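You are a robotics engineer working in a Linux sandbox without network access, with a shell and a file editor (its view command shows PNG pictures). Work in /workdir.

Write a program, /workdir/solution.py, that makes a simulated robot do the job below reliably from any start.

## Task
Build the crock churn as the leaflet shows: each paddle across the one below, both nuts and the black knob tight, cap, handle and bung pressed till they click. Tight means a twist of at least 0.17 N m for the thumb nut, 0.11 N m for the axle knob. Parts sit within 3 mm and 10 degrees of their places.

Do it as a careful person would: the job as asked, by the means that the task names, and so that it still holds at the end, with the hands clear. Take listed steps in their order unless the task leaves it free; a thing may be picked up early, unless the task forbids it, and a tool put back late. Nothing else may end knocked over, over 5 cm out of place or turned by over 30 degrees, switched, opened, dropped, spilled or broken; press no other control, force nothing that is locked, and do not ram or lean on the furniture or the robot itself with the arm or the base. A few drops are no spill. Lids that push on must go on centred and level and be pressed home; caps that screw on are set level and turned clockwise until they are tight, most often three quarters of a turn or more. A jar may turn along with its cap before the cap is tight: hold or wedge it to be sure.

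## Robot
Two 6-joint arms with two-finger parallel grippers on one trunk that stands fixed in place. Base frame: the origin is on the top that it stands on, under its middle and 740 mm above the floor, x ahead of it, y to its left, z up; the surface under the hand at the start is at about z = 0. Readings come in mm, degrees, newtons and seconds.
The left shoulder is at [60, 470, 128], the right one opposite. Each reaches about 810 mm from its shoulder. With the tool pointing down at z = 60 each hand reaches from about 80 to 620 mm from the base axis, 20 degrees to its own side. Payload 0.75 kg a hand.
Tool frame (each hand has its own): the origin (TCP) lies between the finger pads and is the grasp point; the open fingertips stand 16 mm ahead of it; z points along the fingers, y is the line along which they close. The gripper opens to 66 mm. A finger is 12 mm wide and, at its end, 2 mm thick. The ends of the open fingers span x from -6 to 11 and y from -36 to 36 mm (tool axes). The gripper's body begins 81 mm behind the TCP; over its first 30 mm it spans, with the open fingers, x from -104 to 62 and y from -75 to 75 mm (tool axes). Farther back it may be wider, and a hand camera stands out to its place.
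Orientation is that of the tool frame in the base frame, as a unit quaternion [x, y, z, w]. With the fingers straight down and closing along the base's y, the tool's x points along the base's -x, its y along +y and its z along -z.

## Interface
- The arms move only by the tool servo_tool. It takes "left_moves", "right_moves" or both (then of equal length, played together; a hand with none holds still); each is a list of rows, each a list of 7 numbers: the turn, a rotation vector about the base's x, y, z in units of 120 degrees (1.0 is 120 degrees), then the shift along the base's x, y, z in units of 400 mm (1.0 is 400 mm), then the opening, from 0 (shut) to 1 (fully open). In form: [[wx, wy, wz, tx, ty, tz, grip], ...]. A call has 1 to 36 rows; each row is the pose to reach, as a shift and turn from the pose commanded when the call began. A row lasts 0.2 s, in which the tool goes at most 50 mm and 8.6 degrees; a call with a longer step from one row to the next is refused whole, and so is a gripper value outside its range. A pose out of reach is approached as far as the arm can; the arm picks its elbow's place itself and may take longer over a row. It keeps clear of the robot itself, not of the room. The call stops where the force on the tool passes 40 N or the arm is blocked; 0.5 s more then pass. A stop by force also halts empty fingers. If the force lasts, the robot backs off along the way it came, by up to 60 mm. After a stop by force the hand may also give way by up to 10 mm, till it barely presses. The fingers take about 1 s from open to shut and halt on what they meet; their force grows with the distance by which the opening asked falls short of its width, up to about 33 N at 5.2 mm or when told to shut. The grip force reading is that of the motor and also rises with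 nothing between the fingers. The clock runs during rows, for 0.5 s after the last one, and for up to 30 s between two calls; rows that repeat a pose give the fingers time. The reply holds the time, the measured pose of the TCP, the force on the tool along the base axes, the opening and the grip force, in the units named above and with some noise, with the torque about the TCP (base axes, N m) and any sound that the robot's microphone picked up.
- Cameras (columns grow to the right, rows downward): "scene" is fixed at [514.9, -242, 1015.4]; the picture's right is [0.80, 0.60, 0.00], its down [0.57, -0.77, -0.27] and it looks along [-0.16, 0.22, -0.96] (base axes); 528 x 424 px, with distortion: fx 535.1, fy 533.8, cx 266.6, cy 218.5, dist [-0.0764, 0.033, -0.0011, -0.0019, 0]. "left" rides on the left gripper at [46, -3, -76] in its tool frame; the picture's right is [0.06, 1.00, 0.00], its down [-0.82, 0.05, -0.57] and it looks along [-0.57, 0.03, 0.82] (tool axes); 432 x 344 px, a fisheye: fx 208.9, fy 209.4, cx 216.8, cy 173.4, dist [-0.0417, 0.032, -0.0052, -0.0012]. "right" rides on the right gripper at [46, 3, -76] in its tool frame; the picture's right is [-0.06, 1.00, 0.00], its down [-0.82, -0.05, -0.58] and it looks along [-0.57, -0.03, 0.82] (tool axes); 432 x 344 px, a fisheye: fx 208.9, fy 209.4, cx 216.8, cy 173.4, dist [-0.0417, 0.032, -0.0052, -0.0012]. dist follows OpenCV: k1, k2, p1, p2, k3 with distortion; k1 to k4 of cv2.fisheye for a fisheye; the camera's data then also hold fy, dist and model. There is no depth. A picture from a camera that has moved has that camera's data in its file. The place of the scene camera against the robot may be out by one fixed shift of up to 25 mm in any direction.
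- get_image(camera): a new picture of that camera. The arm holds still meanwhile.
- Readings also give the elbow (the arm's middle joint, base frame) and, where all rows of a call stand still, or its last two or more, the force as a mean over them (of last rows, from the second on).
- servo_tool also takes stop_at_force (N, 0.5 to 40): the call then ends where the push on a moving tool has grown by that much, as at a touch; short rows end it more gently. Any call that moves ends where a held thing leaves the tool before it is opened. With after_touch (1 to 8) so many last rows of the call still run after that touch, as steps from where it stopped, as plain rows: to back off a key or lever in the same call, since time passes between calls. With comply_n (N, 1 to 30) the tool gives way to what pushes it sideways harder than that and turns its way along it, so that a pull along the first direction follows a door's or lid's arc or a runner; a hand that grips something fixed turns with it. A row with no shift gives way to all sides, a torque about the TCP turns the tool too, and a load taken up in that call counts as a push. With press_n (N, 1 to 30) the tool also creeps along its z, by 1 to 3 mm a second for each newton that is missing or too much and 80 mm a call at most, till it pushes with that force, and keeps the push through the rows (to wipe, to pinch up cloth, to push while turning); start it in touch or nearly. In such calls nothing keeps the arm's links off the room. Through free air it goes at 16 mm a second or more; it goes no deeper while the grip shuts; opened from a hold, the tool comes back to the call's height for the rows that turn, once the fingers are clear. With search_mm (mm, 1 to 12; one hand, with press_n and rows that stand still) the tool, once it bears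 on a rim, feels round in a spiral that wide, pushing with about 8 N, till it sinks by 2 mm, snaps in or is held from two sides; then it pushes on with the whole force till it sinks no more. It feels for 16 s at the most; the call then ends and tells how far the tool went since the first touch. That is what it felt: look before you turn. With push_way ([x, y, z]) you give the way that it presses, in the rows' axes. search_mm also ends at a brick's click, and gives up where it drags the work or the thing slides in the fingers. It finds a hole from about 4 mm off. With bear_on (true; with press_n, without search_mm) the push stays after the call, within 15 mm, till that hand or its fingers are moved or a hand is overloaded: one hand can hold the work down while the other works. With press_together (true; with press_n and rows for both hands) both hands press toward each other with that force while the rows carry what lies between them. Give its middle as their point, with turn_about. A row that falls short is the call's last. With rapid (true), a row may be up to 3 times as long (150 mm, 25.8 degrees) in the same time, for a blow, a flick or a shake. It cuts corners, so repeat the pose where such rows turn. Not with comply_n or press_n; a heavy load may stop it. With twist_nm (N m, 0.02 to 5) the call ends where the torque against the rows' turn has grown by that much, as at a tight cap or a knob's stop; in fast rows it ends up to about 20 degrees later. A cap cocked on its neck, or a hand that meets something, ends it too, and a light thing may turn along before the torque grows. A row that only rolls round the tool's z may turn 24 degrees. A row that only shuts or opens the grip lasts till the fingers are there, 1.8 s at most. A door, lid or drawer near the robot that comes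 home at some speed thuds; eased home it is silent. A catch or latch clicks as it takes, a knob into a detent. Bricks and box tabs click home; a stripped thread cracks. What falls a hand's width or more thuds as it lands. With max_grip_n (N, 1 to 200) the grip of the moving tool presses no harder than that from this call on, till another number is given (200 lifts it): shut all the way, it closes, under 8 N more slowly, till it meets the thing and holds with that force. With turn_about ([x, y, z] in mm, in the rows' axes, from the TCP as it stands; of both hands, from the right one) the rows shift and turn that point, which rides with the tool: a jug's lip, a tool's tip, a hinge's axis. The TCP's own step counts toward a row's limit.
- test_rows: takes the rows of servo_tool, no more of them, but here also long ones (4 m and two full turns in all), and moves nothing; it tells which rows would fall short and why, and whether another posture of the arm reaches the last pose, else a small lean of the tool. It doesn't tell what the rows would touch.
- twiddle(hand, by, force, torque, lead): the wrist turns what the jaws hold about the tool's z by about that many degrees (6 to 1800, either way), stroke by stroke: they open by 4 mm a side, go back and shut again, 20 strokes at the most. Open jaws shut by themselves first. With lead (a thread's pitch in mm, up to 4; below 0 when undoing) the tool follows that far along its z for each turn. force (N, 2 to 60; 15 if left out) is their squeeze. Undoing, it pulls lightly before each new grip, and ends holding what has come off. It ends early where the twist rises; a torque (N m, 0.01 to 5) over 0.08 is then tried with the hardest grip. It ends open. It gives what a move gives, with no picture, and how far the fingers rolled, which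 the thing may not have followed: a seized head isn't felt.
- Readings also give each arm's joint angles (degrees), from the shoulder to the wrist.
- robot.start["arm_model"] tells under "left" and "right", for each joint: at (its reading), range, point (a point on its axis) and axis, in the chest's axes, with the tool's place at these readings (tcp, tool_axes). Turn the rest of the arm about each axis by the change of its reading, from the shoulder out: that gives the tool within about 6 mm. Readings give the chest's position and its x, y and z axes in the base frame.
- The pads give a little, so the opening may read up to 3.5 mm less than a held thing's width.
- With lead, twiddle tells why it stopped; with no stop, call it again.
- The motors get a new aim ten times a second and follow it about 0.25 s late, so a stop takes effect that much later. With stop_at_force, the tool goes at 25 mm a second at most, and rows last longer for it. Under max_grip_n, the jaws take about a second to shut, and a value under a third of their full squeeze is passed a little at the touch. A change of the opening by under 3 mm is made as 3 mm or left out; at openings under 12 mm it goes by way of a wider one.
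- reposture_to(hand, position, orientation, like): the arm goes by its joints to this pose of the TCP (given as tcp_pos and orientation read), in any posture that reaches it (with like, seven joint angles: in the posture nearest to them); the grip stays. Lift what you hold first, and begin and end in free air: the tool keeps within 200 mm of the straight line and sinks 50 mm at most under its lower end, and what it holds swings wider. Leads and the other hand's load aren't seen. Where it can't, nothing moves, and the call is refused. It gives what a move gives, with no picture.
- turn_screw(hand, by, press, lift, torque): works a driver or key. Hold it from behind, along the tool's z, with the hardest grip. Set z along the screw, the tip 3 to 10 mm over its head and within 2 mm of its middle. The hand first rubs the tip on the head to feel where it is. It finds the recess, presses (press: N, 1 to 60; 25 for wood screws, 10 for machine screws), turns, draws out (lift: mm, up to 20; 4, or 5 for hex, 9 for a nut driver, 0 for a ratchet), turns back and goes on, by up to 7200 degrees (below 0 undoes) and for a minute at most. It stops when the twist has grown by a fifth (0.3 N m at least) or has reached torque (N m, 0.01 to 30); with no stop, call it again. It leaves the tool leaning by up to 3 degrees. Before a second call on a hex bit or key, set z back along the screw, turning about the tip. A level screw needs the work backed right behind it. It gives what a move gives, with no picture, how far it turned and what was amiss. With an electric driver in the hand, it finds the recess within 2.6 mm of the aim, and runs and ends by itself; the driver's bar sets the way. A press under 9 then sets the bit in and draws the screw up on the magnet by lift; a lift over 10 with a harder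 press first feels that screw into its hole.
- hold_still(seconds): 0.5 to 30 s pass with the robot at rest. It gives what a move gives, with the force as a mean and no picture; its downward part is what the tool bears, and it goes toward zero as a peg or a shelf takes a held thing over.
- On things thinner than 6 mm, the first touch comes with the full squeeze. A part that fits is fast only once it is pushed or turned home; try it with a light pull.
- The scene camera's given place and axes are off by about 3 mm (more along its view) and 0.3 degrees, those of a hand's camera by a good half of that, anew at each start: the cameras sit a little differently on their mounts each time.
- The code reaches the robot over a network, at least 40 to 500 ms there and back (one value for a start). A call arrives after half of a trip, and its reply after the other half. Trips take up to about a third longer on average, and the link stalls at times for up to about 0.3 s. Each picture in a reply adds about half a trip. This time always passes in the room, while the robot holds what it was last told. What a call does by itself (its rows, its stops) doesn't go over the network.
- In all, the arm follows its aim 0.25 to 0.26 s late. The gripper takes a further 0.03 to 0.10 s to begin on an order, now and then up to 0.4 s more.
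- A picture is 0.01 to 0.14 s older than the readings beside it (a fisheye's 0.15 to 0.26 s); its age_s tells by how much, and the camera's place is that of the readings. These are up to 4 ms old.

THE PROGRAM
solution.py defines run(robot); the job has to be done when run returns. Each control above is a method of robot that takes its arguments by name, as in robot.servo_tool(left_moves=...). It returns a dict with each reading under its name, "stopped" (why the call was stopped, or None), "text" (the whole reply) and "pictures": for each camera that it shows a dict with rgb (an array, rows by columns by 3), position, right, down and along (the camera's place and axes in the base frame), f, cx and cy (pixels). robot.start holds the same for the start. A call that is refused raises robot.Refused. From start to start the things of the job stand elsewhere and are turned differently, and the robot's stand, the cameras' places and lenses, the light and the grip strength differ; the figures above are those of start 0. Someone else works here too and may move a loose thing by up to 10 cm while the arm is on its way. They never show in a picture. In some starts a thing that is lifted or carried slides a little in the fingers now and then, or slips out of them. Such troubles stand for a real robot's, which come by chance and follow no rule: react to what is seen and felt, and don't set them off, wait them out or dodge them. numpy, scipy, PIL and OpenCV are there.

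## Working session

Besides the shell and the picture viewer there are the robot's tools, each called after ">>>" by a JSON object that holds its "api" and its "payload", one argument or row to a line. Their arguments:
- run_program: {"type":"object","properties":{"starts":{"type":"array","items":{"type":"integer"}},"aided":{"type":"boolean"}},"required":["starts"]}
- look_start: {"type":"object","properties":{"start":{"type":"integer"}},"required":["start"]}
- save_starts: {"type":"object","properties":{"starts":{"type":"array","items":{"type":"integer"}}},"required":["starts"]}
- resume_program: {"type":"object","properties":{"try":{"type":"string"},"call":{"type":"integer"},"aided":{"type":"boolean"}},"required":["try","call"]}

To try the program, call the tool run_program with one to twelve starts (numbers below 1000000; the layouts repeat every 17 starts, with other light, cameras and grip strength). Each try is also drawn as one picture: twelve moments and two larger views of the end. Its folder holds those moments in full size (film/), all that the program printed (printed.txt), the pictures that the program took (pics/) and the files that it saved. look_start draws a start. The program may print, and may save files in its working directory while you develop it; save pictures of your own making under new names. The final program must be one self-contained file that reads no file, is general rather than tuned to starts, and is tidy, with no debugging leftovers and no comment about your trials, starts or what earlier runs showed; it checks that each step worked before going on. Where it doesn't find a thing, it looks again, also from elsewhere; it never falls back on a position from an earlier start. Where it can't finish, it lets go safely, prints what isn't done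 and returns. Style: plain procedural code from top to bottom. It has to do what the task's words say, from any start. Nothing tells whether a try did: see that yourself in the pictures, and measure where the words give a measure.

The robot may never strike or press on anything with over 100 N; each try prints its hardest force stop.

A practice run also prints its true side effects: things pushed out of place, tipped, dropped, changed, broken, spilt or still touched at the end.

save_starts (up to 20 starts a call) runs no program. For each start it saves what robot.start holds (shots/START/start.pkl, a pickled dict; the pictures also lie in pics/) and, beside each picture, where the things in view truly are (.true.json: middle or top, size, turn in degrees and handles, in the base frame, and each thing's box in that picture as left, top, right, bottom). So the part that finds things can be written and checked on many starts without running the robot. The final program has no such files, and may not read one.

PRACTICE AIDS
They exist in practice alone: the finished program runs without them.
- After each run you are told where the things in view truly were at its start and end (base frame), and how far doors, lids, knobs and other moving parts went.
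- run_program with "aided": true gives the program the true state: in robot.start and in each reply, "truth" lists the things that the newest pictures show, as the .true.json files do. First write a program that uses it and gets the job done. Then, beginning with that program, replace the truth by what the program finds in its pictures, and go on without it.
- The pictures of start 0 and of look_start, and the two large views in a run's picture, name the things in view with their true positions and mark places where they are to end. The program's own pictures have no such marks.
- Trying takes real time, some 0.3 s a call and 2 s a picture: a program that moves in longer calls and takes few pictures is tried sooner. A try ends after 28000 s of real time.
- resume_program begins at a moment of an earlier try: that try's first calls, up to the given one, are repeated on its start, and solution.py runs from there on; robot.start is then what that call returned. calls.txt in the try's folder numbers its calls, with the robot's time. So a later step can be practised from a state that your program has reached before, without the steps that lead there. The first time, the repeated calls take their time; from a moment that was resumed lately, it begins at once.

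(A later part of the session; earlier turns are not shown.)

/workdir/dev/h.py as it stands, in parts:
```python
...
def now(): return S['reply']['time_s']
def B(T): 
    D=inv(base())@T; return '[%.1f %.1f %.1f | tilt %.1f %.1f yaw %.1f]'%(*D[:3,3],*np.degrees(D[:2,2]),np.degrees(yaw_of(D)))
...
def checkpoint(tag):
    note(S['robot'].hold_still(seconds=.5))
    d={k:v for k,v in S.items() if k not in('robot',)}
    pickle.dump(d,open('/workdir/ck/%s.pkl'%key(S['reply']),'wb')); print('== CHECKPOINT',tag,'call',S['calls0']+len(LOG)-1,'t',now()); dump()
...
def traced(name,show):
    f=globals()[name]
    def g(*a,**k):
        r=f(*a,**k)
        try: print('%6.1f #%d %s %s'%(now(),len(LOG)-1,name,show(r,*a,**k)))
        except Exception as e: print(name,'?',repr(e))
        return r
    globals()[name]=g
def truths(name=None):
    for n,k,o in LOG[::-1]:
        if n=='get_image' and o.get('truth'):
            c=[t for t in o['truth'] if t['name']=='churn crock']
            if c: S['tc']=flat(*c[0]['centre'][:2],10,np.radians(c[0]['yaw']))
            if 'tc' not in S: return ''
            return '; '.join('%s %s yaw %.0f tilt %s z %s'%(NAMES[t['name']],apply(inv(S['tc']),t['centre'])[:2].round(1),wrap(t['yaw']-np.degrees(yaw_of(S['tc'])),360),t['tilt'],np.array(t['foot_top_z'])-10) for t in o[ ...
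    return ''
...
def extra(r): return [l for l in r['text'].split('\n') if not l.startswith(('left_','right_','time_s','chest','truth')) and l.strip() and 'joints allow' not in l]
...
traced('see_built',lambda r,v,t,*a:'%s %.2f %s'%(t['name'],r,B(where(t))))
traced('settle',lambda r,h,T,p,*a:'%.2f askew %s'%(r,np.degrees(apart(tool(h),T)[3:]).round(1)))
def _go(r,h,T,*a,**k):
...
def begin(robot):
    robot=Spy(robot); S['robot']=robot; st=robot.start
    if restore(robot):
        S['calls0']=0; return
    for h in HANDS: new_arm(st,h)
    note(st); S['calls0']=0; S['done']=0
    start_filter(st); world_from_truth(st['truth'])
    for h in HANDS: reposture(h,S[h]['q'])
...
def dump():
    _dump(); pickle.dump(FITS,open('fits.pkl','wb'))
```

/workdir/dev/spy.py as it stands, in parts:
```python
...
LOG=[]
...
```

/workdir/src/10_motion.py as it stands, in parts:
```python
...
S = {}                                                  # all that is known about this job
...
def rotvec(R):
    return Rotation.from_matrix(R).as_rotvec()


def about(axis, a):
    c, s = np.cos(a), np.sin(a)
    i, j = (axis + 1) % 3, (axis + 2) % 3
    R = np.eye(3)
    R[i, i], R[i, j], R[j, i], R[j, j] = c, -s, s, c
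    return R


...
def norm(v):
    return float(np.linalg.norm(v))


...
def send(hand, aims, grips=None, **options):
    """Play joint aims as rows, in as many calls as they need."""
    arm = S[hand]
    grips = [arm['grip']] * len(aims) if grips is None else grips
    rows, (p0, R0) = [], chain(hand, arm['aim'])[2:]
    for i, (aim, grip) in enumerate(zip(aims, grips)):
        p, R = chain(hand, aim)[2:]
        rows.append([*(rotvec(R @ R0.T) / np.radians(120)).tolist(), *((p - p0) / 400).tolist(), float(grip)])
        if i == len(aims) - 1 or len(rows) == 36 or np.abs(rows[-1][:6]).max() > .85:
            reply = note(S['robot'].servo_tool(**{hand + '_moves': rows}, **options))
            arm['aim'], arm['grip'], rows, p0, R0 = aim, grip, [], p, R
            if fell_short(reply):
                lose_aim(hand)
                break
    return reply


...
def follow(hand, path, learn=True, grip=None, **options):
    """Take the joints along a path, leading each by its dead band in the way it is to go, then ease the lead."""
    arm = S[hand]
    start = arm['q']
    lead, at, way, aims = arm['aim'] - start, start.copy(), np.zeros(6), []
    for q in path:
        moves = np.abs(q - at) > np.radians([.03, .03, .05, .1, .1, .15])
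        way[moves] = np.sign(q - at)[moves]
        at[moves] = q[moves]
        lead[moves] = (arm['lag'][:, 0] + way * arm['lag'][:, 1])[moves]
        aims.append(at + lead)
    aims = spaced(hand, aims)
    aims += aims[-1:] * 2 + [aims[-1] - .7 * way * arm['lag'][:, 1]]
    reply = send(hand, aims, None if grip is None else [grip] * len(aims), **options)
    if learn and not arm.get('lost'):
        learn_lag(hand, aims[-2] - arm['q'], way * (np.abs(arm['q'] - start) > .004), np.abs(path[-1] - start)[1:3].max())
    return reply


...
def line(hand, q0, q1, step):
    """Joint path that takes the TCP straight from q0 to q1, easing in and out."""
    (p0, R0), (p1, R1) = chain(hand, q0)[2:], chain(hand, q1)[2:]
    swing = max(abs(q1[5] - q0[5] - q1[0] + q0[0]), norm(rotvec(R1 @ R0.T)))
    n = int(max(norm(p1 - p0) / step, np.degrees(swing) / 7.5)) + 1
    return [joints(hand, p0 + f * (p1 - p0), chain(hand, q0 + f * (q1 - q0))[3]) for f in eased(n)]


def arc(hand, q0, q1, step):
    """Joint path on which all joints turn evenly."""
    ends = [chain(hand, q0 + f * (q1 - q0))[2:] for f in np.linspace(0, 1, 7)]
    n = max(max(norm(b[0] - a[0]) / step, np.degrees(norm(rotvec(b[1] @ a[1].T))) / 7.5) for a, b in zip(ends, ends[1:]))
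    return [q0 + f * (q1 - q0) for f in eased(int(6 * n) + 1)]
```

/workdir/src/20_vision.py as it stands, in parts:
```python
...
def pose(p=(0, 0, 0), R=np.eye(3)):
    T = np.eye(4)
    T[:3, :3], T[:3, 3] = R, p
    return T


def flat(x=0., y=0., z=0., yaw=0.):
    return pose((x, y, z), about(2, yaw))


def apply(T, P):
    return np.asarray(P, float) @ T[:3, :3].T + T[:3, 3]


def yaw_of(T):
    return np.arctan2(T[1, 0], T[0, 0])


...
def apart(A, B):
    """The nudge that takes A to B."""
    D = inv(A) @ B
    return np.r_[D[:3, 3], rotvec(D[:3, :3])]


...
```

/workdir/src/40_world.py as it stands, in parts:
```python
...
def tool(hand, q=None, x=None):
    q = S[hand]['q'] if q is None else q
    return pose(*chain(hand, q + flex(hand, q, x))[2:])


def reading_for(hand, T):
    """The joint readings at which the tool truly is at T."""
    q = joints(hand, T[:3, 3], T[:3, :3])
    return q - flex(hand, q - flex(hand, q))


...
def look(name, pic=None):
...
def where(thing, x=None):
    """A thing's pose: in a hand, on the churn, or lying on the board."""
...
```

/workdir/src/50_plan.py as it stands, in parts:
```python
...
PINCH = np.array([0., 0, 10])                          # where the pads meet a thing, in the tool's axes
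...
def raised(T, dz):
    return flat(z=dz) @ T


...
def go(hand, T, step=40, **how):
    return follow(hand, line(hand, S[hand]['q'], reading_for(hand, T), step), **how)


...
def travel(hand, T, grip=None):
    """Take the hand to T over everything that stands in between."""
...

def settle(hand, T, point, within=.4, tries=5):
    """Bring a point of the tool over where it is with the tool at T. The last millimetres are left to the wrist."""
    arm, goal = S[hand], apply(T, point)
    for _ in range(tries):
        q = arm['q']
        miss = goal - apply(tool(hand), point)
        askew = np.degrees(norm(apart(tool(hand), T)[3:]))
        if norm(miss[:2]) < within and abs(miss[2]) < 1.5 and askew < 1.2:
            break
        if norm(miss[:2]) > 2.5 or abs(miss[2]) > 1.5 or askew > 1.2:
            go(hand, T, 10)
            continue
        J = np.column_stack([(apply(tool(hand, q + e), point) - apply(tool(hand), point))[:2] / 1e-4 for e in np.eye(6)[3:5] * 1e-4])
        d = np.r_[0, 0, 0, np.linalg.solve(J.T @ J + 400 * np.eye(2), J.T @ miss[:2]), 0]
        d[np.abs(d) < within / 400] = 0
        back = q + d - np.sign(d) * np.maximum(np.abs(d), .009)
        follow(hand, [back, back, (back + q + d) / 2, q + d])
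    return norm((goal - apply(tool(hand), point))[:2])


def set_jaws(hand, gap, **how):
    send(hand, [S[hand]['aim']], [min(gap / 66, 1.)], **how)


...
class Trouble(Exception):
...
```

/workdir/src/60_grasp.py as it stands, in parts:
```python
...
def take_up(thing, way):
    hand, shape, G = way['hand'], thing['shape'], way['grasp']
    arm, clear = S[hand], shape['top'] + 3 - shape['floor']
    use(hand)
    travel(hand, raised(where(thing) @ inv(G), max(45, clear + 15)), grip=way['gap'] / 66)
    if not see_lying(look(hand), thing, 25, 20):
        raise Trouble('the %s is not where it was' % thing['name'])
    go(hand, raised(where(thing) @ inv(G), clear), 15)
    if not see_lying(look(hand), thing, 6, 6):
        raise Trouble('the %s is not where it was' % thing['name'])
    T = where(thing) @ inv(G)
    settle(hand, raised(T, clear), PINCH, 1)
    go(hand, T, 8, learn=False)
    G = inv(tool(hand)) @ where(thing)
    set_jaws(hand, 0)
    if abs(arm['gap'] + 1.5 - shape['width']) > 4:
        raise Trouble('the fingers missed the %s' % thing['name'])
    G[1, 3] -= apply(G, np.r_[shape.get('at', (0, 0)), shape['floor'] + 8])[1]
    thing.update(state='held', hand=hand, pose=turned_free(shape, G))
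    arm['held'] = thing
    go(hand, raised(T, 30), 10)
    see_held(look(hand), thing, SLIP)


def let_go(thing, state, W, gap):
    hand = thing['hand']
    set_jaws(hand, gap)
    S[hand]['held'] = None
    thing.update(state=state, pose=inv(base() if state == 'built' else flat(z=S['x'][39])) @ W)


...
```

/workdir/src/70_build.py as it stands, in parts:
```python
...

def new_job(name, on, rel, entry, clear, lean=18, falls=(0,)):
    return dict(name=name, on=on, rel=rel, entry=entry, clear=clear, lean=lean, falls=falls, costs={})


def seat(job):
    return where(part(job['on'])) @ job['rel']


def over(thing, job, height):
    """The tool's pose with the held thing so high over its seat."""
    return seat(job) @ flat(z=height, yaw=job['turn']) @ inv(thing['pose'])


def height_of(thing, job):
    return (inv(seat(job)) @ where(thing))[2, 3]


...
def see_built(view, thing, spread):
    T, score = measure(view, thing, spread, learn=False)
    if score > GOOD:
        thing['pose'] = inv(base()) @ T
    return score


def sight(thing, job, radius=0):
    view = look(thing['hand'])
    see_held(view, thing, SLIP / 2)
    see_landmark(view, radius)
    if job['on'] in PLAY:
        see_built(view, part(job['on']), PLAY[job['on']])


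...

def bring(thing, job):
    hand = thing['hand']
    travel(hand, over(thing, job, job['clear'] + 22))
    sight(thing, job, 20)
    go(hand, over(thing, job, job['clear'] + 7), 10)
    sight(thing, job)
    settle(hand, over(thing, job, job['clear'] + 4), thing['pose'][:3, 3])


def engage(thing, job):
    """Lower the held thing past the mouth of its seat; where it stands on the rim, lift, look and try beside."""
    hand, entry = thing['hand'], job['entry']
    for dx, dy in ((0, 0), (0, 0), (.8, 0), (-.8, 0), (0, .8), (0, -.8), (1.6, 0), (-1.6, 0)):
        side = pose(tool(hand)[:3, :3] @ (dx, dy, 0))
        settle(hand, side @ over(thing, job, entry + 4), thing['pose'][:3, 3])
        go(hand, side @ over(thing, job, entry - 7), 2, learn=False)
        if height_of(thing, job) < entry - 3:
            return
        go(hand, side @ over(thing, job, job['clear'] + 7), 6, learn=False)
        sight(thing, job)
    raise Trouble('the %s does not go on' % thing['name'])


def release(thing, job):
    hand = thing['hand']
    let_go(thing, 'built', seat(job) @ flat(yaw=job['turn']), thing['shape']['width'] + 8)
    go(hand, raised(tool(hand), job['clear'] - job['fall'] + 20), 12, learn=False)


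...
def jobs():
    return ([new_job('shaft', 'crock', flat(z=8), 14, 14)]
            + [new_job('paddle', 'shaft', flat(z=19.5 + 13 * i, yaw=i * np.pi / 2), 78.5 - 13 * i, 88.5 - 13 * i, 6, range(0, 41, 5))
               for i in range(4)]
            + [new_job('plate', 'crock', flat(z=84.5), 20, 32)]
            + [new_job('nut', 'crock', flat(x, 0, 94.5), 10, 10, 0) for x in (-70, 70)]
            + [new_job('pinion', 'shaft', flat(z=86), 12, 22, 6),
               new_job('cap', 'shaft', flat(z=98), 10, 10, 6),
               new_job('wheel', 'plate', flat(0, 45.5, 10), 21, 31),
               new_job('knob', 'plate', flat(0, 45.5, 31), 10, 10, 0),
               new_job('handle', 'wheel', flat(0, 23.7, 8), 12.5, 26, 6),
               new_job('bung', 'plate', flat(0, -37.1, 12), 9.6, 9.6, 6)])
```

```bash
cd /workdir; cut -c1-420 runs/012_start1/printed.txt
```

```text
restore /workdir/ck/363.90_369.0_348.1.pkl [363.9 369.  347.9]
 363.9 #1 see_built plate 0.80 [0.0 0.7 84.9 | tilt -0.2 -0.4 yaw 0.0]
----- 6 nut
 369.4 #3 travel right miss [-2.5 -0.7  4.5]
 373.8 #5 travel left miss [-4.9 -4.1 -3.5]
 373.8 #6 see_lying nut True 0.79 [151.5 -141.7 0.0 | tilt 0.0 0.0 yaw -0.3]
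 375.4 #7 go left miss [ 2.1  2.4 -0. ] F [0.4, -1.8, -0.1]  
 375.4 #8 see_lying nut True 0.71 [149.9 -144.1 0.0 | tilt 0.0 0.0 yaw -0.3]
 376.9 #9 go left miss [ 2.3 -0.2 -0.7] F [-2.2, 2.4, 0.7]  
 378.9 #10 settle 0.72 askew [-0.2  0.5 -0.1]
 380.4 #11 go left miss [0.7 0.1 0.4] F [-1.6, 0.8, 2.3]  
 381.6 #12 set_jaws 0.0 -> 23.8 
 383.5 #13 go left miss [ 2.6 -0.2 -1.8] F [-0.2, 0.3, -2.0] [151.8 -144.2 27.8 | tilt -0.1 -0.1 yaw -0.3] 
 383.5 #14 see_held nut 0.78 [-1.22  0.01 17.48] rot [ 0.8 -0.3 -0. ] gap 23.8
 386.9 #15 travel left miss [ 4.6  1.1 -0.1]
 388.9 #16 go left miss [-0.5  0.3 -0.9] F [-0.4, 5.7, -0.1] [192.4 36.8 3.1 | tilt -0.2 -0.0 yaw -45.5] 
 390.9 #17 go left miss [-2.1  1.1  5.7] F [-1.3, 7.9, 5.0] [190.5 37.7 2.7 | tilt 0.6 -0.5 yaw -45.2] 
 391.8 #18 set_jaws 38.5 -> 38.4 
 394.0 #19 go left miss [ 1.4  6.  -0.1] F [0.5, -5.3, -1.1]  
 399.1 #21 travel left miss [-1.7  3.1  1.9]
 405.9 #23 travel right miss [  0.6  -0.7 -12.5]
 405.9 #24 see_lying nut True 0.78 [185.4 42.8 0.0 | tilt 0.0 0.0 yaw -45.3]
 407.7 #25 go right miss [ 1.6 -1.5  3.5] F [1.7, 9.4, 0.6]  
 407.7 #26 see_lying nut True 0.76 [184.6 44.3 0.0 | tilt 0.0 0.0 yaw -45.4]
 409.2 #27 go right miss [-0.8  0.8  0.5] F [-0.1, 3.5, -1.5]  
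 413.1 #29 settle 0.85 askew [0.1 0.  0. ]
 414.7 #30 go right miss [-1.6  1.2 -0.3] F [-1.8, -10.9, 0.0]  
 415.8 #31 set_jaws 0.0 -> 23.8 
 418.0 #32 go right miss [ 0.4 -0.3 -0.6] F [3.3, 14.2, -1.0] [186.6 42.5 29.8 | tilt -0.5 0.2 yaw -45.4] 
 418.0 #33 see_held nut 0.75 [-2.25  0.12 19.26] rot [ -1.9  -0.4 179.4] gap 23.8
 422.4 #34 travel right miss [-0.3 -1.6  1. ]
 422.4 #35 see_held nut 0.65 [-2.24  0.14 19.  ] rot [ -2.3  -0.4 179.4] gap 23.8
 422.4 #35 see_landmark 0.68 [322.9 -59.3 134.9   8.9]
 424.1 #36 go right miss [-0.4  1.4 -0.1] F [-0.9, -1.2, -1.9] [-70.5 1.5 111.4 | tilt 0.2 -0.3 yaw -90.0] 
 424.1 #37 see_held nut 0.56 [-2.18  0.11 18.72] rot [ -2.4  -0.2 179.5] gap 23.8
 424.1 #37 see_landmark 0.72 [323.  -59.3 135.    7.7]
 425.6 #38 go right miss [-0.7  0.2 -0.6] F [5.7, 6.8, 1.6] [-70.8 0.3 107.9 | tilt 0.1 -0.1 yaw -90.2] 
 428.9 #40 go right miss [0.7 1.8 2.9] F [-1.7, -0.9, -2.1] [-69.2 1.8 111.4 | tilt -0.2 -0.1 yaw -90.1] 
 430.2 #41 go right miss [ 0.  -0.8  1.1] F [-1.5, -2.0, -1.2] [-70.0 -0.9 109.6 | tilt 0.1 0.0 yaw -90.0] 
 432.2 #42 settle 0.38 askew [-0.1 -0.2 -0.1]
== CHECKPOINT over stud call 43 t 433.2
 435.8 #44 go right miss [-0.8  0.6  4.5] F [0.6, -0.5, 3.0] [-70.9 0.4 103.0 | tilt 0.1 0.5 yaw -90.0] 
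TRUTH nut [-69.3   1.4] yaw -90 tilt 2 z [103. 116.]; nut [ 207.2 -139.3] yaw 0 tilt 0 z [ 0. 12.]
458.1 #46 twiddle {'by': 360, 'lead': 1.0} h 8.5 [-62.8 -0.8 103.0 | tilt 1.6 -1.7 yaw 170.9] gap 33.0 it turns too hard, or the strokes slip, at about 0.21 N m ['fingers rolled: 47.0', 'strokes: 3', 'stopped: it turns too hard, or the strokes slip, at about 0.21 N m']
TRUTH nut [-69.5  -0.4] yaw -104 tilt 0 z [101. 113.]; nut [ 224.8 -119.5] yaw 5 tilt 0 z [ 0. 12.]
461.8 #48 twiddle {'by': 1080, 'lead': 1.0, 'torque': 0.2} h 7.7 [-62.5 0.2 102.2 | tilt 1.4 -1.8 yaw 170.9] gap 0.0 the jaws are shut, and hold nothing ['fingers rolled: 0.0', 'strokes: 0', 'stopped: the jaws are shut, and hold nothing']
TRUTH nut [-69.5  -0.4] yaw -105 tilt 0 z [101. 113.]; nut [ 224.8 -119.5] yaw 5 tilt 0 z [ 0. 12.]
463.9 #50 twiddle {'by': 1080, 'lead': 1.0, 'torque': 0.2} h 7.7 [-62.6 0.2 102.2 | tilt 1.4 -1.8 yaw 170.9] gap 0.0 the jaws are shut, and hold nothing ['fingers rolled: 0.0', 'strokes: 0', 'stopped: the jaws are shut, and hold nothing']
TRUTH nut [-69.5  -0.4] yaw -105 tilt 0 z [101. 113.]; nut [ 224.8 -119.5] yaw 5 tilt 0 z [ 0. 12.]
 465.1 #52 set_jaws 32.5 -> 32.0 
 467.1 #53 go right miss [ 0.6 -1.7 10.3] F [0.4, 0.2, -2.5]  
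TRUTH nut [-69.5  -0.4] yaw -105 tilt 0 z [101. 113.]; nut [ 224.8 -119.5] yaw 5 tilt 0 z [ 0. 12.]
 467.1 #54 see_landmark 0.24 [323.  -59.3 135.    7.7]
== CHECKPOINT nut call 56 t 469.2
----- 7 nut
 473.8 #58 travel right miss [-2.8  1.4  3.1]
 477.1 #59 travel left miss [-2.   1.3 -0.5]
 477.1 #60 see_lying nut True 0.84 [213.6 -142.0 0.0 | tilt 0.0 0.0 yaw -0.1]
 478.8 #61 go left miss [-0.4  0.3  0.1] F [0.6, -0.9, 0.0]  
 478.8 #62 see_lying nut True 0.78 [212.8 -143.0 0.0 | tilt 0.0 0.0 yaw -0.2]
 480.9 #63 settle 0.57 askew [ 0.5  0.3 -0.1]
 482.4 #64 go left miss [-0.9  0.7 -0.4] F [-1.8, 1.3, 0.2]  
 483.6 #65 set_jaws 0.0 -> 22.3 
 485.8 #66 go left miss [-1.8  0.5  0.1] F [2.7, -3.2, -1.2] [211.9 -142.8 30.5 | tilt 0.3 -0.0 yaw -0.1] 
 485.8 #67 see_held nut 0.81 [ 2.6   0.   16.99] rot [  1.9  -0.2 -14.9] gap 22.3
 489.0 #68 travel left miss [-0.   0.2 -4.6]
 489.0 #69 see_held nut 0.66 [ 2.79  0.05 16.81] rot [  2.1  -0.1 -14.6] gap 22.3
 489.0 #69 see_landmark 0.81 [323.8 -58.7 134.9   7. ]
 490.8 #70 go left miss [-1.3  1.4 -2. ] F [5.2, -11.5, 2.1] [68.6 1.4 109.5 | tilt 0.2 0.2 yaw 0.2] 
 490.8 #71 see_held nut 0.73 [ 2.63  0.06 16.79] rot [  1.9  -0.  -14.6] gap 22.3
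 490.8 #71 see_landmark 0.86 [323.9 -58.6 134.9   6.3]
 501.0 #76 settle 1.43 askew [ 0.7 -0.1  0.3]
== CHECKPOINT over stud call 77 t 502.1
 504.7 #78 go left miss [ 0.2 -0.8  3.1] F [1.4, -3.3, 2.7] [70.2 -0.7 101.6 | tilt -0.1 -0.2 yaw 0.3] 
TRUTH nut [-70.3   0.2] yaw -105 tilt 0 z [101. 113.]; nut [70.3 -0.2] yaw 8 tilt 0 z [101. 113.]
541.9 #80 twiddle {'by': 360, 'lead': 1.0} h 49.9 [70.3 -4.9 144.4 | tilt 1.6 1.9 yaw -99.9] gap 66.0 the force on the tool changed by as much as was asked; the commanded pose is now the measured one ['stopped: the force on the tool changed by as much as was asked; the commanded pose is now the measured one', 'fingers rolled: 150.0', 'strokes: 2']
TRUTH nut [-70.3   0.2] yaw -105 tilt 0 z [101. 113.]; nut [68.9 -0.4] yaw -142 tilt 0 z [101. 113.]
547.0 #82 twiddle {'by': 1080, 'lead': 1.0, 'torque': 0.2} h 49.5 [70.8 -4.8 144.0 | tilt 1.5 2.0 yaw -100.1] gap 0.0 the jaws are shut, and hold nothing ['fingers rolled: 0.0', 'strokes: 0', 'stopped: the jaws are shut, and hold nothing']
TRUTH nut [-70.3   0.2] yaw -105 tilt 0 z [101. 113.]; nut [68.9 -0.4] yaw -142 tilt 0 z [101. 113.]
549.2 #84 twiddle {'by': 1080, 'lead': 1.0, 'torque': 0.2} h 49.7 [70.8 -4.7 144.2 | tilt 1.6 1.9 yaw -100.2] gap 0.0 the jaws are shut, and hold nothing ['fingers rolled: 0.0', 'strokes: 0', 'stopped: the jaws are shut, and hold nothing']
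TRUTH nut [-70.3   0.2] yaw -105 tilt 0 z [101. 113.]; nut [68.9 -0.4] yaw -142 tilt 0 z [101. 113.]
 550.4 #86 set_jaws 32.5 -> 32.0 
 552.4 #87 go left miss [-0.6 -0.1 17.9] F [-8.0, 15.6, -8.1]  
TRUTH nut [-70.3   0.2] yaw -105 tilt 0 z [101. 113.]; nut [68.9 -0.4] yaw -142 tilt 0 z [101. 113.]
 552.4 #88 see_landmark 0.80 [324.  -58.8 134.9   6.6]
== CHECKPOINT nut call 90 t 554.3
```

```bash
cd /workdir && sed -n '1,3p;40,47p' runs/012_start1/calls.txt | cut -c1-150; python - <<'E'
p='src/50_plan.py'; s=open(p).read()
a=s.index("def settle("); b=s.index("def set_jaws(")
s=s[:a]+'''def wrist_for(hand, T, point):
    """Readings that put a point of the tool where T has it, with azimuth and bend left as they stand."""
    q, free = S[hand]['q'].copy(), [1, 3, 4, 5]

    def miss(q):
        U = tool(hand, q)
        return np.r_[apply(U, point) - apply(T, point), 50 * rotvec(U[:3, :3] @ T[:3, :3].T)[2]]
    for _ in range(3):
        J = np.column_stack([(miss(q + e) - miss(q)) / 1e-5 for e in np.eye(6)[free] * 1e-5])
        q[free] -= np.linalg.solve(J.T @ J + np.eye(4), J.T @ miss(q))
    return q


def above(hand, T, height):
    """The readings from which a dip of the whole arm by that height ends at T."""
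    q = reading_for(hand, T)
    q[1] += height / norm((T[:3, 3] - S[hand]['shoulder'])[:2])
    return q


def come_above(hand, T, height, step=10):
    return follow(hand, line(hand, S[hand]['q'], above(hand, T, height), step))


def settle(hand, T, point, height, within=.4):
    """Stand so that a dip brings a point of the tool to where T has it. The big joints stick and jump, so the
    last millimetres are left to the wrist."""
    arm = S[hand]
    for attempt in range(5):
        q = wrist_for(hand, T, point)
        if attempt in (0, 1) and norm(apart(tool(hand, q), T)[3:]) > np.radians(1.2):
            back = above(hand, T, height + 12)
            back[[0, 2]] -= np.sign(back[0] - arm['q'][0]) * .012, .015
            follow(hand, [back] * 2 + arc(hand, back, above(hand, T, height), 6))
            continue
        d = (q - arm['q']) * (0, 0, 0, 1, 1, 1)
        d[np.abs(d) < within / np.array([1, 1, 1, 280, 280, 40])] = 0
        if not d.any():
            break
        end = arm['q'] + d
        back = end - np.sign(d) * np.maximum(np.abs(d), .009)
        follow(hand, [back, back, (back + end) / 2, end])
    return norm((wrist_for(hand, T, point) - arm['q'])[3:5]) * 200


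def dip(hand, depth, step=3, **how):
    """Lower the hand by the shoulder alone, which keeps the aim of the wrist."""
    q = S[hand]['q']
    end = q - np.eye(6)[1] * depth / norm((tool(hand)[:3, 3] - S[hand]['shoulder'])[:2])
    return follow(hand, arc(hand, q, end, step), **how)


'''+s[b:]
open(p,'w').write(s)

p='src/10_motion.py'; s=open(p).read()
s=s.replace("way * (np.abs(arm['q'] - start) > .004)","way * (np.abs(arm['q'] - start) > np.array([.012, .012, .012, .004, .004, .004]))")
s=s.replace("""        if i == len(aims) - 1 or len(rows) == 36 or np.abs(rows[-1][:6]).max() > .85:""","""        if i == len(aims) - 1 or len(rows) == 36 or np.abs(rows[-1][:6]).max() > .8:""")
open(p,'w').write(s)

p='src/60_grasp.py'; s=open(p).read()
s=s.replace("""    go(hand, raised(where(thing) @ inv(G), clear), 15)
""","""    come_above(hand, where(thing) @ inv(G), clear, 15)
""")
s=s.replace("""    settle(hand, raised(T, clear), PINCH, 1)
    go(hand, T, 8, learn=False)
""","""    settle(hand, T, PINCH, clear, .6)
    dip(hand, (tool(hand) - T)[2, 3], 5, learn=False)
""")
open(p,'w').write(s)

p='src/70_build.py'; s=open(p).read()
a=s.index("def bring("); b=s.index("def release(")
s=s[:a]+'''def bring(thing, job):
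    hand = thing['hand']
    travel(hand, over(thing, job, job['clear'] + 24))
    sight(thing, job, 20)
    come_above(hand, over(thing, job, job['clear']), 8)
    sight(thing, job)


def engage(thing, job):
    """Lower the held thing past the mouth of its seat; where it stands on the rim, lift, look and try beside."""
    hand, entry, foot = thing['hand'], job['entry'], thing['pose'][:3, 3]
    for dx, dy in ((0, 0), (0, 0), (.8, 0), (-.8, 0), (0, .8), (0, -.8), (1.6, 0), (-1.6, 0)):
        side = pose(tool(hand)[:3, :3] @ (dx, dy, 0))
        if job['clear'] > entry + 10:
            settle(hand, side @ over(thing, job, job['clear']), foot, 8, 1)
            come_above(hand, side @ over(thing, job, entry), 8, 5)
        settle(hand, side @ over(thing, job, entry), foot, job['clear'] - entry + 6)
        dip(hand, height_of(thing, job) - entry + 7, learn=False)
        if height_of(thing, job) < entry - job['bite']:
            return
        go(hand, side @ over(thing, job, job['clear'] + 20), 6, learn=False)
        come_above(hand, over(thing, job, job['clear']), 8)
        sight(thing, job)
    raise Trouble('the %s does not go on' % thing['name'])


'''+s[b:]
s=s.replace("lean=18, falls=(0,)):","lean=18, falls=(0,), bite=3):").replace("falls=falls, costs","falls=falls, bite=bite, costs")
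s=s.replace("flat(x, 0, 94.5), 10, 10, 0)","flat(x, 0, 95), 9, 9, 0, bite=1.5)")
open(p,'w').write(s)
p='dev/h.py'; s=open(p).read()
s=s.replace("""traced('settle',lambda r,h,T,p,*a:'%.2f askew %s'%(r,np.degrees(apart(tool(h),T)[3:]).round(1)))""",
"""traced('settle',lambda r,h,T,p,*a:'%.2f askew %s'%(r,np.degrees(apart(tool(h,wrist_for(h,T,p)),T)[3:]).round(1)))
def held_(h):
    t=S[h]['held']; return B(where(t)) if t else 'tool '+B(tool(h))
traced('dip',lambda r,h,d,*a,**k:'%.1f -> %s F %s %s'%(d,held_(h),r[h+'_wrist_force'],extra(r) or ''))
traced('come_above',lambda r,h,T,d,*a:'dq %s'%(np.degrees(S[h]['q']-above(h,T,d)).round(2),))""")
open(p,'w').write(s)
E
cat > dev/e10.py <<'E'
def roll_to(hand,roll,step=20,**k):
    arm=S[hand]; a=arm['aim']; n=int(np.degrees(abs(roll-a[5]))/step)+1
    r=send(hand,[np.r_[a[:5],a[5]+(roll-a[5])*(i+1)/n] for i in range(n)],**k)
    return r
def st(tag,hand):
    r=S['reply']; arm=S[hand]
    print('%.1f #%d %s roll %.1f lag %s Tz %.3f F %s gap %.1f gf %.1f tool %s %s'%(now(),len(LOG)-1,tag,np.degrees(arm['q'][5]),np.degrees(arm['aim']-arm['q']).round(2),r[hand+'_wrist_torque'][2],r[hand+'_wrist_force'],arm['gap'],r[hand+'_grip_force'],B(tool(hand)),extra(r) or ''))
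def run(robot):
    begin(robot)
    try:
        n=S['done']; job=jobs()[n]; thing=S['right']['held']; hand='right'
        job.update(turn=yaw_of(inv(seat(job))@where(thing)),fall=0)
        go(hand,over(thing,job,job['clear']+24),10)
        come_above(hand, over(thing, job, job['clear']), 8); sight(thing,job)
        engage(thing,job)
        look(hand); print('TRUTH',truths('nut'))
        let_go(thing,'built',seat(job)@flat(z=6,yaw=job['turn']),33)
        look(hand); print('TRUTH',truths('nut'))
        go(hand,raised(tool(hand),20),10,learn=False)
        roll_to(hand,np.radians(-120)); st('back',hand)
        see_built(look(hand),thing,np.array([1,1,1.5,.02,.02,.01]))
        W=where(thing); T=pose(np.r_[W[:2,3],seat(job)[2,3]+5+16],about(2,yaw_of(tool(hand)))@about(0,np.pi))
        come_above(hand,T,10); settle(hand,T,PINCH,10,.3); dip(hand,(tool(hand)-T)[2,3],learn=False); st('there',hand)
        see_built(look(hand),thing,np.array([1,1,1.5,.02,.02,.01]))
        checkpoint('round nut')
        for k in range(9):
            set_jaws(hand,0,max_grip_n=12); st('shut',hand)
            if k==0: dip(hand,3,learn=False); st('press',hand)
            hit=False
            for roll in (-60,0,60,120):
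                r=roll_to(hand,np.radians(roll)); st('roll',hand)
                if S[hand]['aim'][5]-S[hand]['q'][5]>np.radians(3): hit=True; break
            set_jaws(hand,33); st('open',hand)
            look(hand); print('TRUTH',truths('nut'),np.degrees(yaw_of(S['tc'])),S['tc'][:2,3])
            if hit: break
            roll_to(hand,np.radians(-120)); st('back',hand)
    except Exception: print(traceback.format_exc())
    dump()
E
./mk e10
```

```text
1 0.8 s reposture_to
2 1.6 s reposture_to
3 4.6 s servo_tool
40 59.7 s servo_tool
41 61.2 s servo_tool
42 63.0 s servo_tool
43 65.2 s servo_tool
44 68.2 s servo_tool
45 68.2 s get_image
46 70.3 s servo_tool
47 70.3 s get_image
```

```bash
cd /workdir && grep -n "433.2\|469.2\|502.1" runs/012_start1/calls.txt
```

```text
270:270 433.2 s hold_still
283:283 469.2 s hold_still
304:304 502.1 s hold_still
```

>>> {"api": "resume_program", "payload": {
  "try": "012_start1",
  "call": 270,
  "aided": true
}}

```text
start 1: the program ran to its end; ended at 569 s after 113 calls; force stops 0; side effects: none; picture: runs/013_start1/film.png
truly, at the start (base frame, mm): churn crock middle [322.0, -60.0, 62.0], turned 135.0 degrees; dasher shaft middle [184.0, 7.0, 64.0], turned 135.0 degrees; churn paddle middle [598.0, -216.0, 17.0], turned 135.0 degrees; churn paddle middle [509.0, -127.0, 17.0], turned 135.0 degrees; churn paddle middle [641.0, -172.0, 17.0], turned 135.0 degrees; churn paddle middle [553.0, -83.0, 17.0], turned 135.0 degrees; gear plate middle [470.0, -251.0, 42.0], turned 135.0 degrees; brass pinion middle [269.0, 92.0, 16.0], turned 135.0 degrees; crank wheel middle [110.0, 110.0, 21.0], turned 135.0 degrees; thumb nut middle [318.0, 141.0, 16.0], turned 135.0 degrees; thumb nut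 middle [274.0, 185.0, 16.0], turned 135.0 degrees; shaft cap middle [225.0, 136.0, 17.0], turned 135.0 degrees; axle knob middle [230.0, 230.0, 16.0], turned 135.0 degrees; crank handle middle [187.0, 272.0, 35.0], turned 135.0 degrees; cork bung middle [159.0, 202.0, 21.0], turned 135.0 degrees; crock churn leaflet middle [162.0, -227.0, 133.0], turned 136.0 degrees
truly, at the end (base frame, mm): churn crock middle [323.0, -62.0, 62.0], turned 135.0 degrees; dasher shaft middle [323.0, -62.0, 72.0], turned 131.0 degrees; gear plate middle [323.0, -62.0, 115.0], turned 135.0 degrees; brass pinion middle [269.0, 92.0, 16.0], turned 135.0 degrees; crank wheel middle [110.0, 110.0, 21.0], turned 135.0 degrees; thumb nut middle [373.0, -112.0, 111.0], turned 135.0 degrees; thumb nut middle [274.0, 185.0, 16.0], turned 135.0 degrees; shaft cap middle [225.0, 136.0, 17.0], turned 135.0 degrees; axle knob middle [230.0, 230.0, 16.0], turned 135.0 degrees; crank handle middle [187.0, 272.0, 35.0], turned 135.0 degrees; cork bung middle [159.0, 202.0, 21.0], turned 135.0 degrees; crock churn board middle [350.0, -32.0, 13.0], turned 135.0 degrees; crock churn leaflet middle [162.0, -227.0, 133.0], turned 136.0 degrees
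1.0 112.8 | tilt 0.1 0.7 yaw -143.3] 
548.5 #95 roll roll -60.4 lag [ 0.36  0.95 -0.6   0.15  0.16  0.37] Tz 0.140 F [3.2, 3.3, 2.1] gap 22.6 gf 9.6 tool [-72.7 -2.3 112.3 | tilt 0.1 0.3 yaw 157.2] 
549.7 #96 roll roll -0.7 lag [ 0.34  0.86 -0.71  0.36  0.14  0.74] Tz 0.150 F [-1.1, -3.7, 0.2] gap 22.6 gf 9.8 tool [-73.3 -1.8 112.5 | tilt -0.1 0.4 yaw 97.6] 
551.0 #97 roll roll 59.5 lag [ 0.48  0.94 -0.59  0.3  -0.1   0.51] Tz 0.140 F [-4.7, -6.7, 0.6] gap 22.6 gf 9.7 tool [-74.3 -1.5 112.4 | tilt -0.0 0.6 yaw 37.3] 
552.2 #98 roll roll 119.5 lag [ 0.45  0.97 -0.56  0.42 -0.28  0.49] Tz 0.140 F [1.8, -0.7, 1.0] gap 22.6 gf 9.1 tool [-74.5 -1.0 112.2 | tilt -0.2 0.7 yaw -22.7] 
 553.1 #99 set_jaws 33.0 -> 32.6 
553.1 #99 open roll 120.1 lag [ 0.17  0.94 -0.68  0.36  0.36 -0.11] Tz 0.150 F [4.4, 4.3, 1.0] gap 32.6 gf 0.0 tool [-71.8 -2.6 112.0 | tilt -0.1 0.2 yaw -23.0] 
TRUTH nut [-69.3   0. ] yaw -135 tilt 0 z [ 96. 108.]; nut [ 210.  -139.3] yaw 0 tilt 0 z [ 0. 12.] 135.0 [324. -62.]
557.3 #103 back roll -119.0 lag [ 0.26  0.98 -0.57  0.17 -0.32 -0.95] Tz -0.120 F [-5.2, -5.9, -2.1] gap 32.6 gf 0.1 tool [-72.0 -0.7 112.2 | tilt 0.1 0.8 yaw -144.0] 
 558.6 #104 set_jaws 0.0 -> 24.1 
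558.6 #104 shut roll -119.9 lag [ 0.28  0.89 -0.7   0.08 -0.35 -0.11] Tz -0.090 F [2.1, 2.0, 2.6] gap 24.1 gf 9.9 tool [-71.9 -0.0 112.3 | tilt 0.2 0.9 yaw -143.2] 
559.8 #105 roll roll -60.9 lag [ 0.34  0.97 -0.56  0.04  0.02  0.94] Tz 0.160 F [-0.8, -1.6, 0.5] gap 22.7 gf 9.5 tool [-72.2 -1.9 112.3 | tilt 0.2 0.5 yaw 157.8] 
561.0 #106 roll roll -0.8 lag [ 0.38  0.88 -0.77  0.22 -0.09  0.81] Tz 0.160 F [-2.0, -3.9, -0.1] gap 22.7 gf 9.7 tool [-73.2 -0.7 112.0 | tilt 0.0 0.7 yaw 97.6] 
562.1 #107 roll roll 59.4 lag [ 0.4   0.97 -0.65  0.5  -0.3   0.62] Tz 0.110 F [2.8, 0.1, 1.0] gap 22.7 gf 9.7 tool [-74.3 -0.6 111.8 | tilt -0.3 0.8 yaw 37.5] 
563.3 #108 roll roll 119.4 lag [ 0.51  0.84 -0.91  0.44 -0.19  0.63] Tz 0.150 F [0.4, -1.0, 1.7] gap 22.7 gf 10.1 tool [-75.0 0.1 111.6 | tilt -0.2 0.9 yaw -22.6] 
 564.2 #109 set_jaws 33.0 -> 32.8 
564.2 #109 open roll 119.8 lag [ 0.25  0.89 -0.82  0.28  0.1   0.24] Tz 0.140 F [4.0, 3.4, 0.6] gap 32.8 gf 0.0 tool [-72.3 -1.1 111.7 | tilt -0.0 0.5 yaw -22.8] 
TRUTH nut [-70.7  -0. ] yaw 0 tilt 0 z [ 95. 107.]; nut [ 209.3 -140. ] yaw 0 tilt 0 z [ 0. 12.] 135.0 [323. -62.]
568.7 #113 back roll -119.0 lag [ 0.28  0.86 -0.79  0.13  0.02 -1.05] Tz -0.140 F [-3.6, -5.7, -1.5] gap 32.8 gf 0.0 tool [-72.0 -0.9 112.1 | tilt 0.1 0.6 yaw -144.1]
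```

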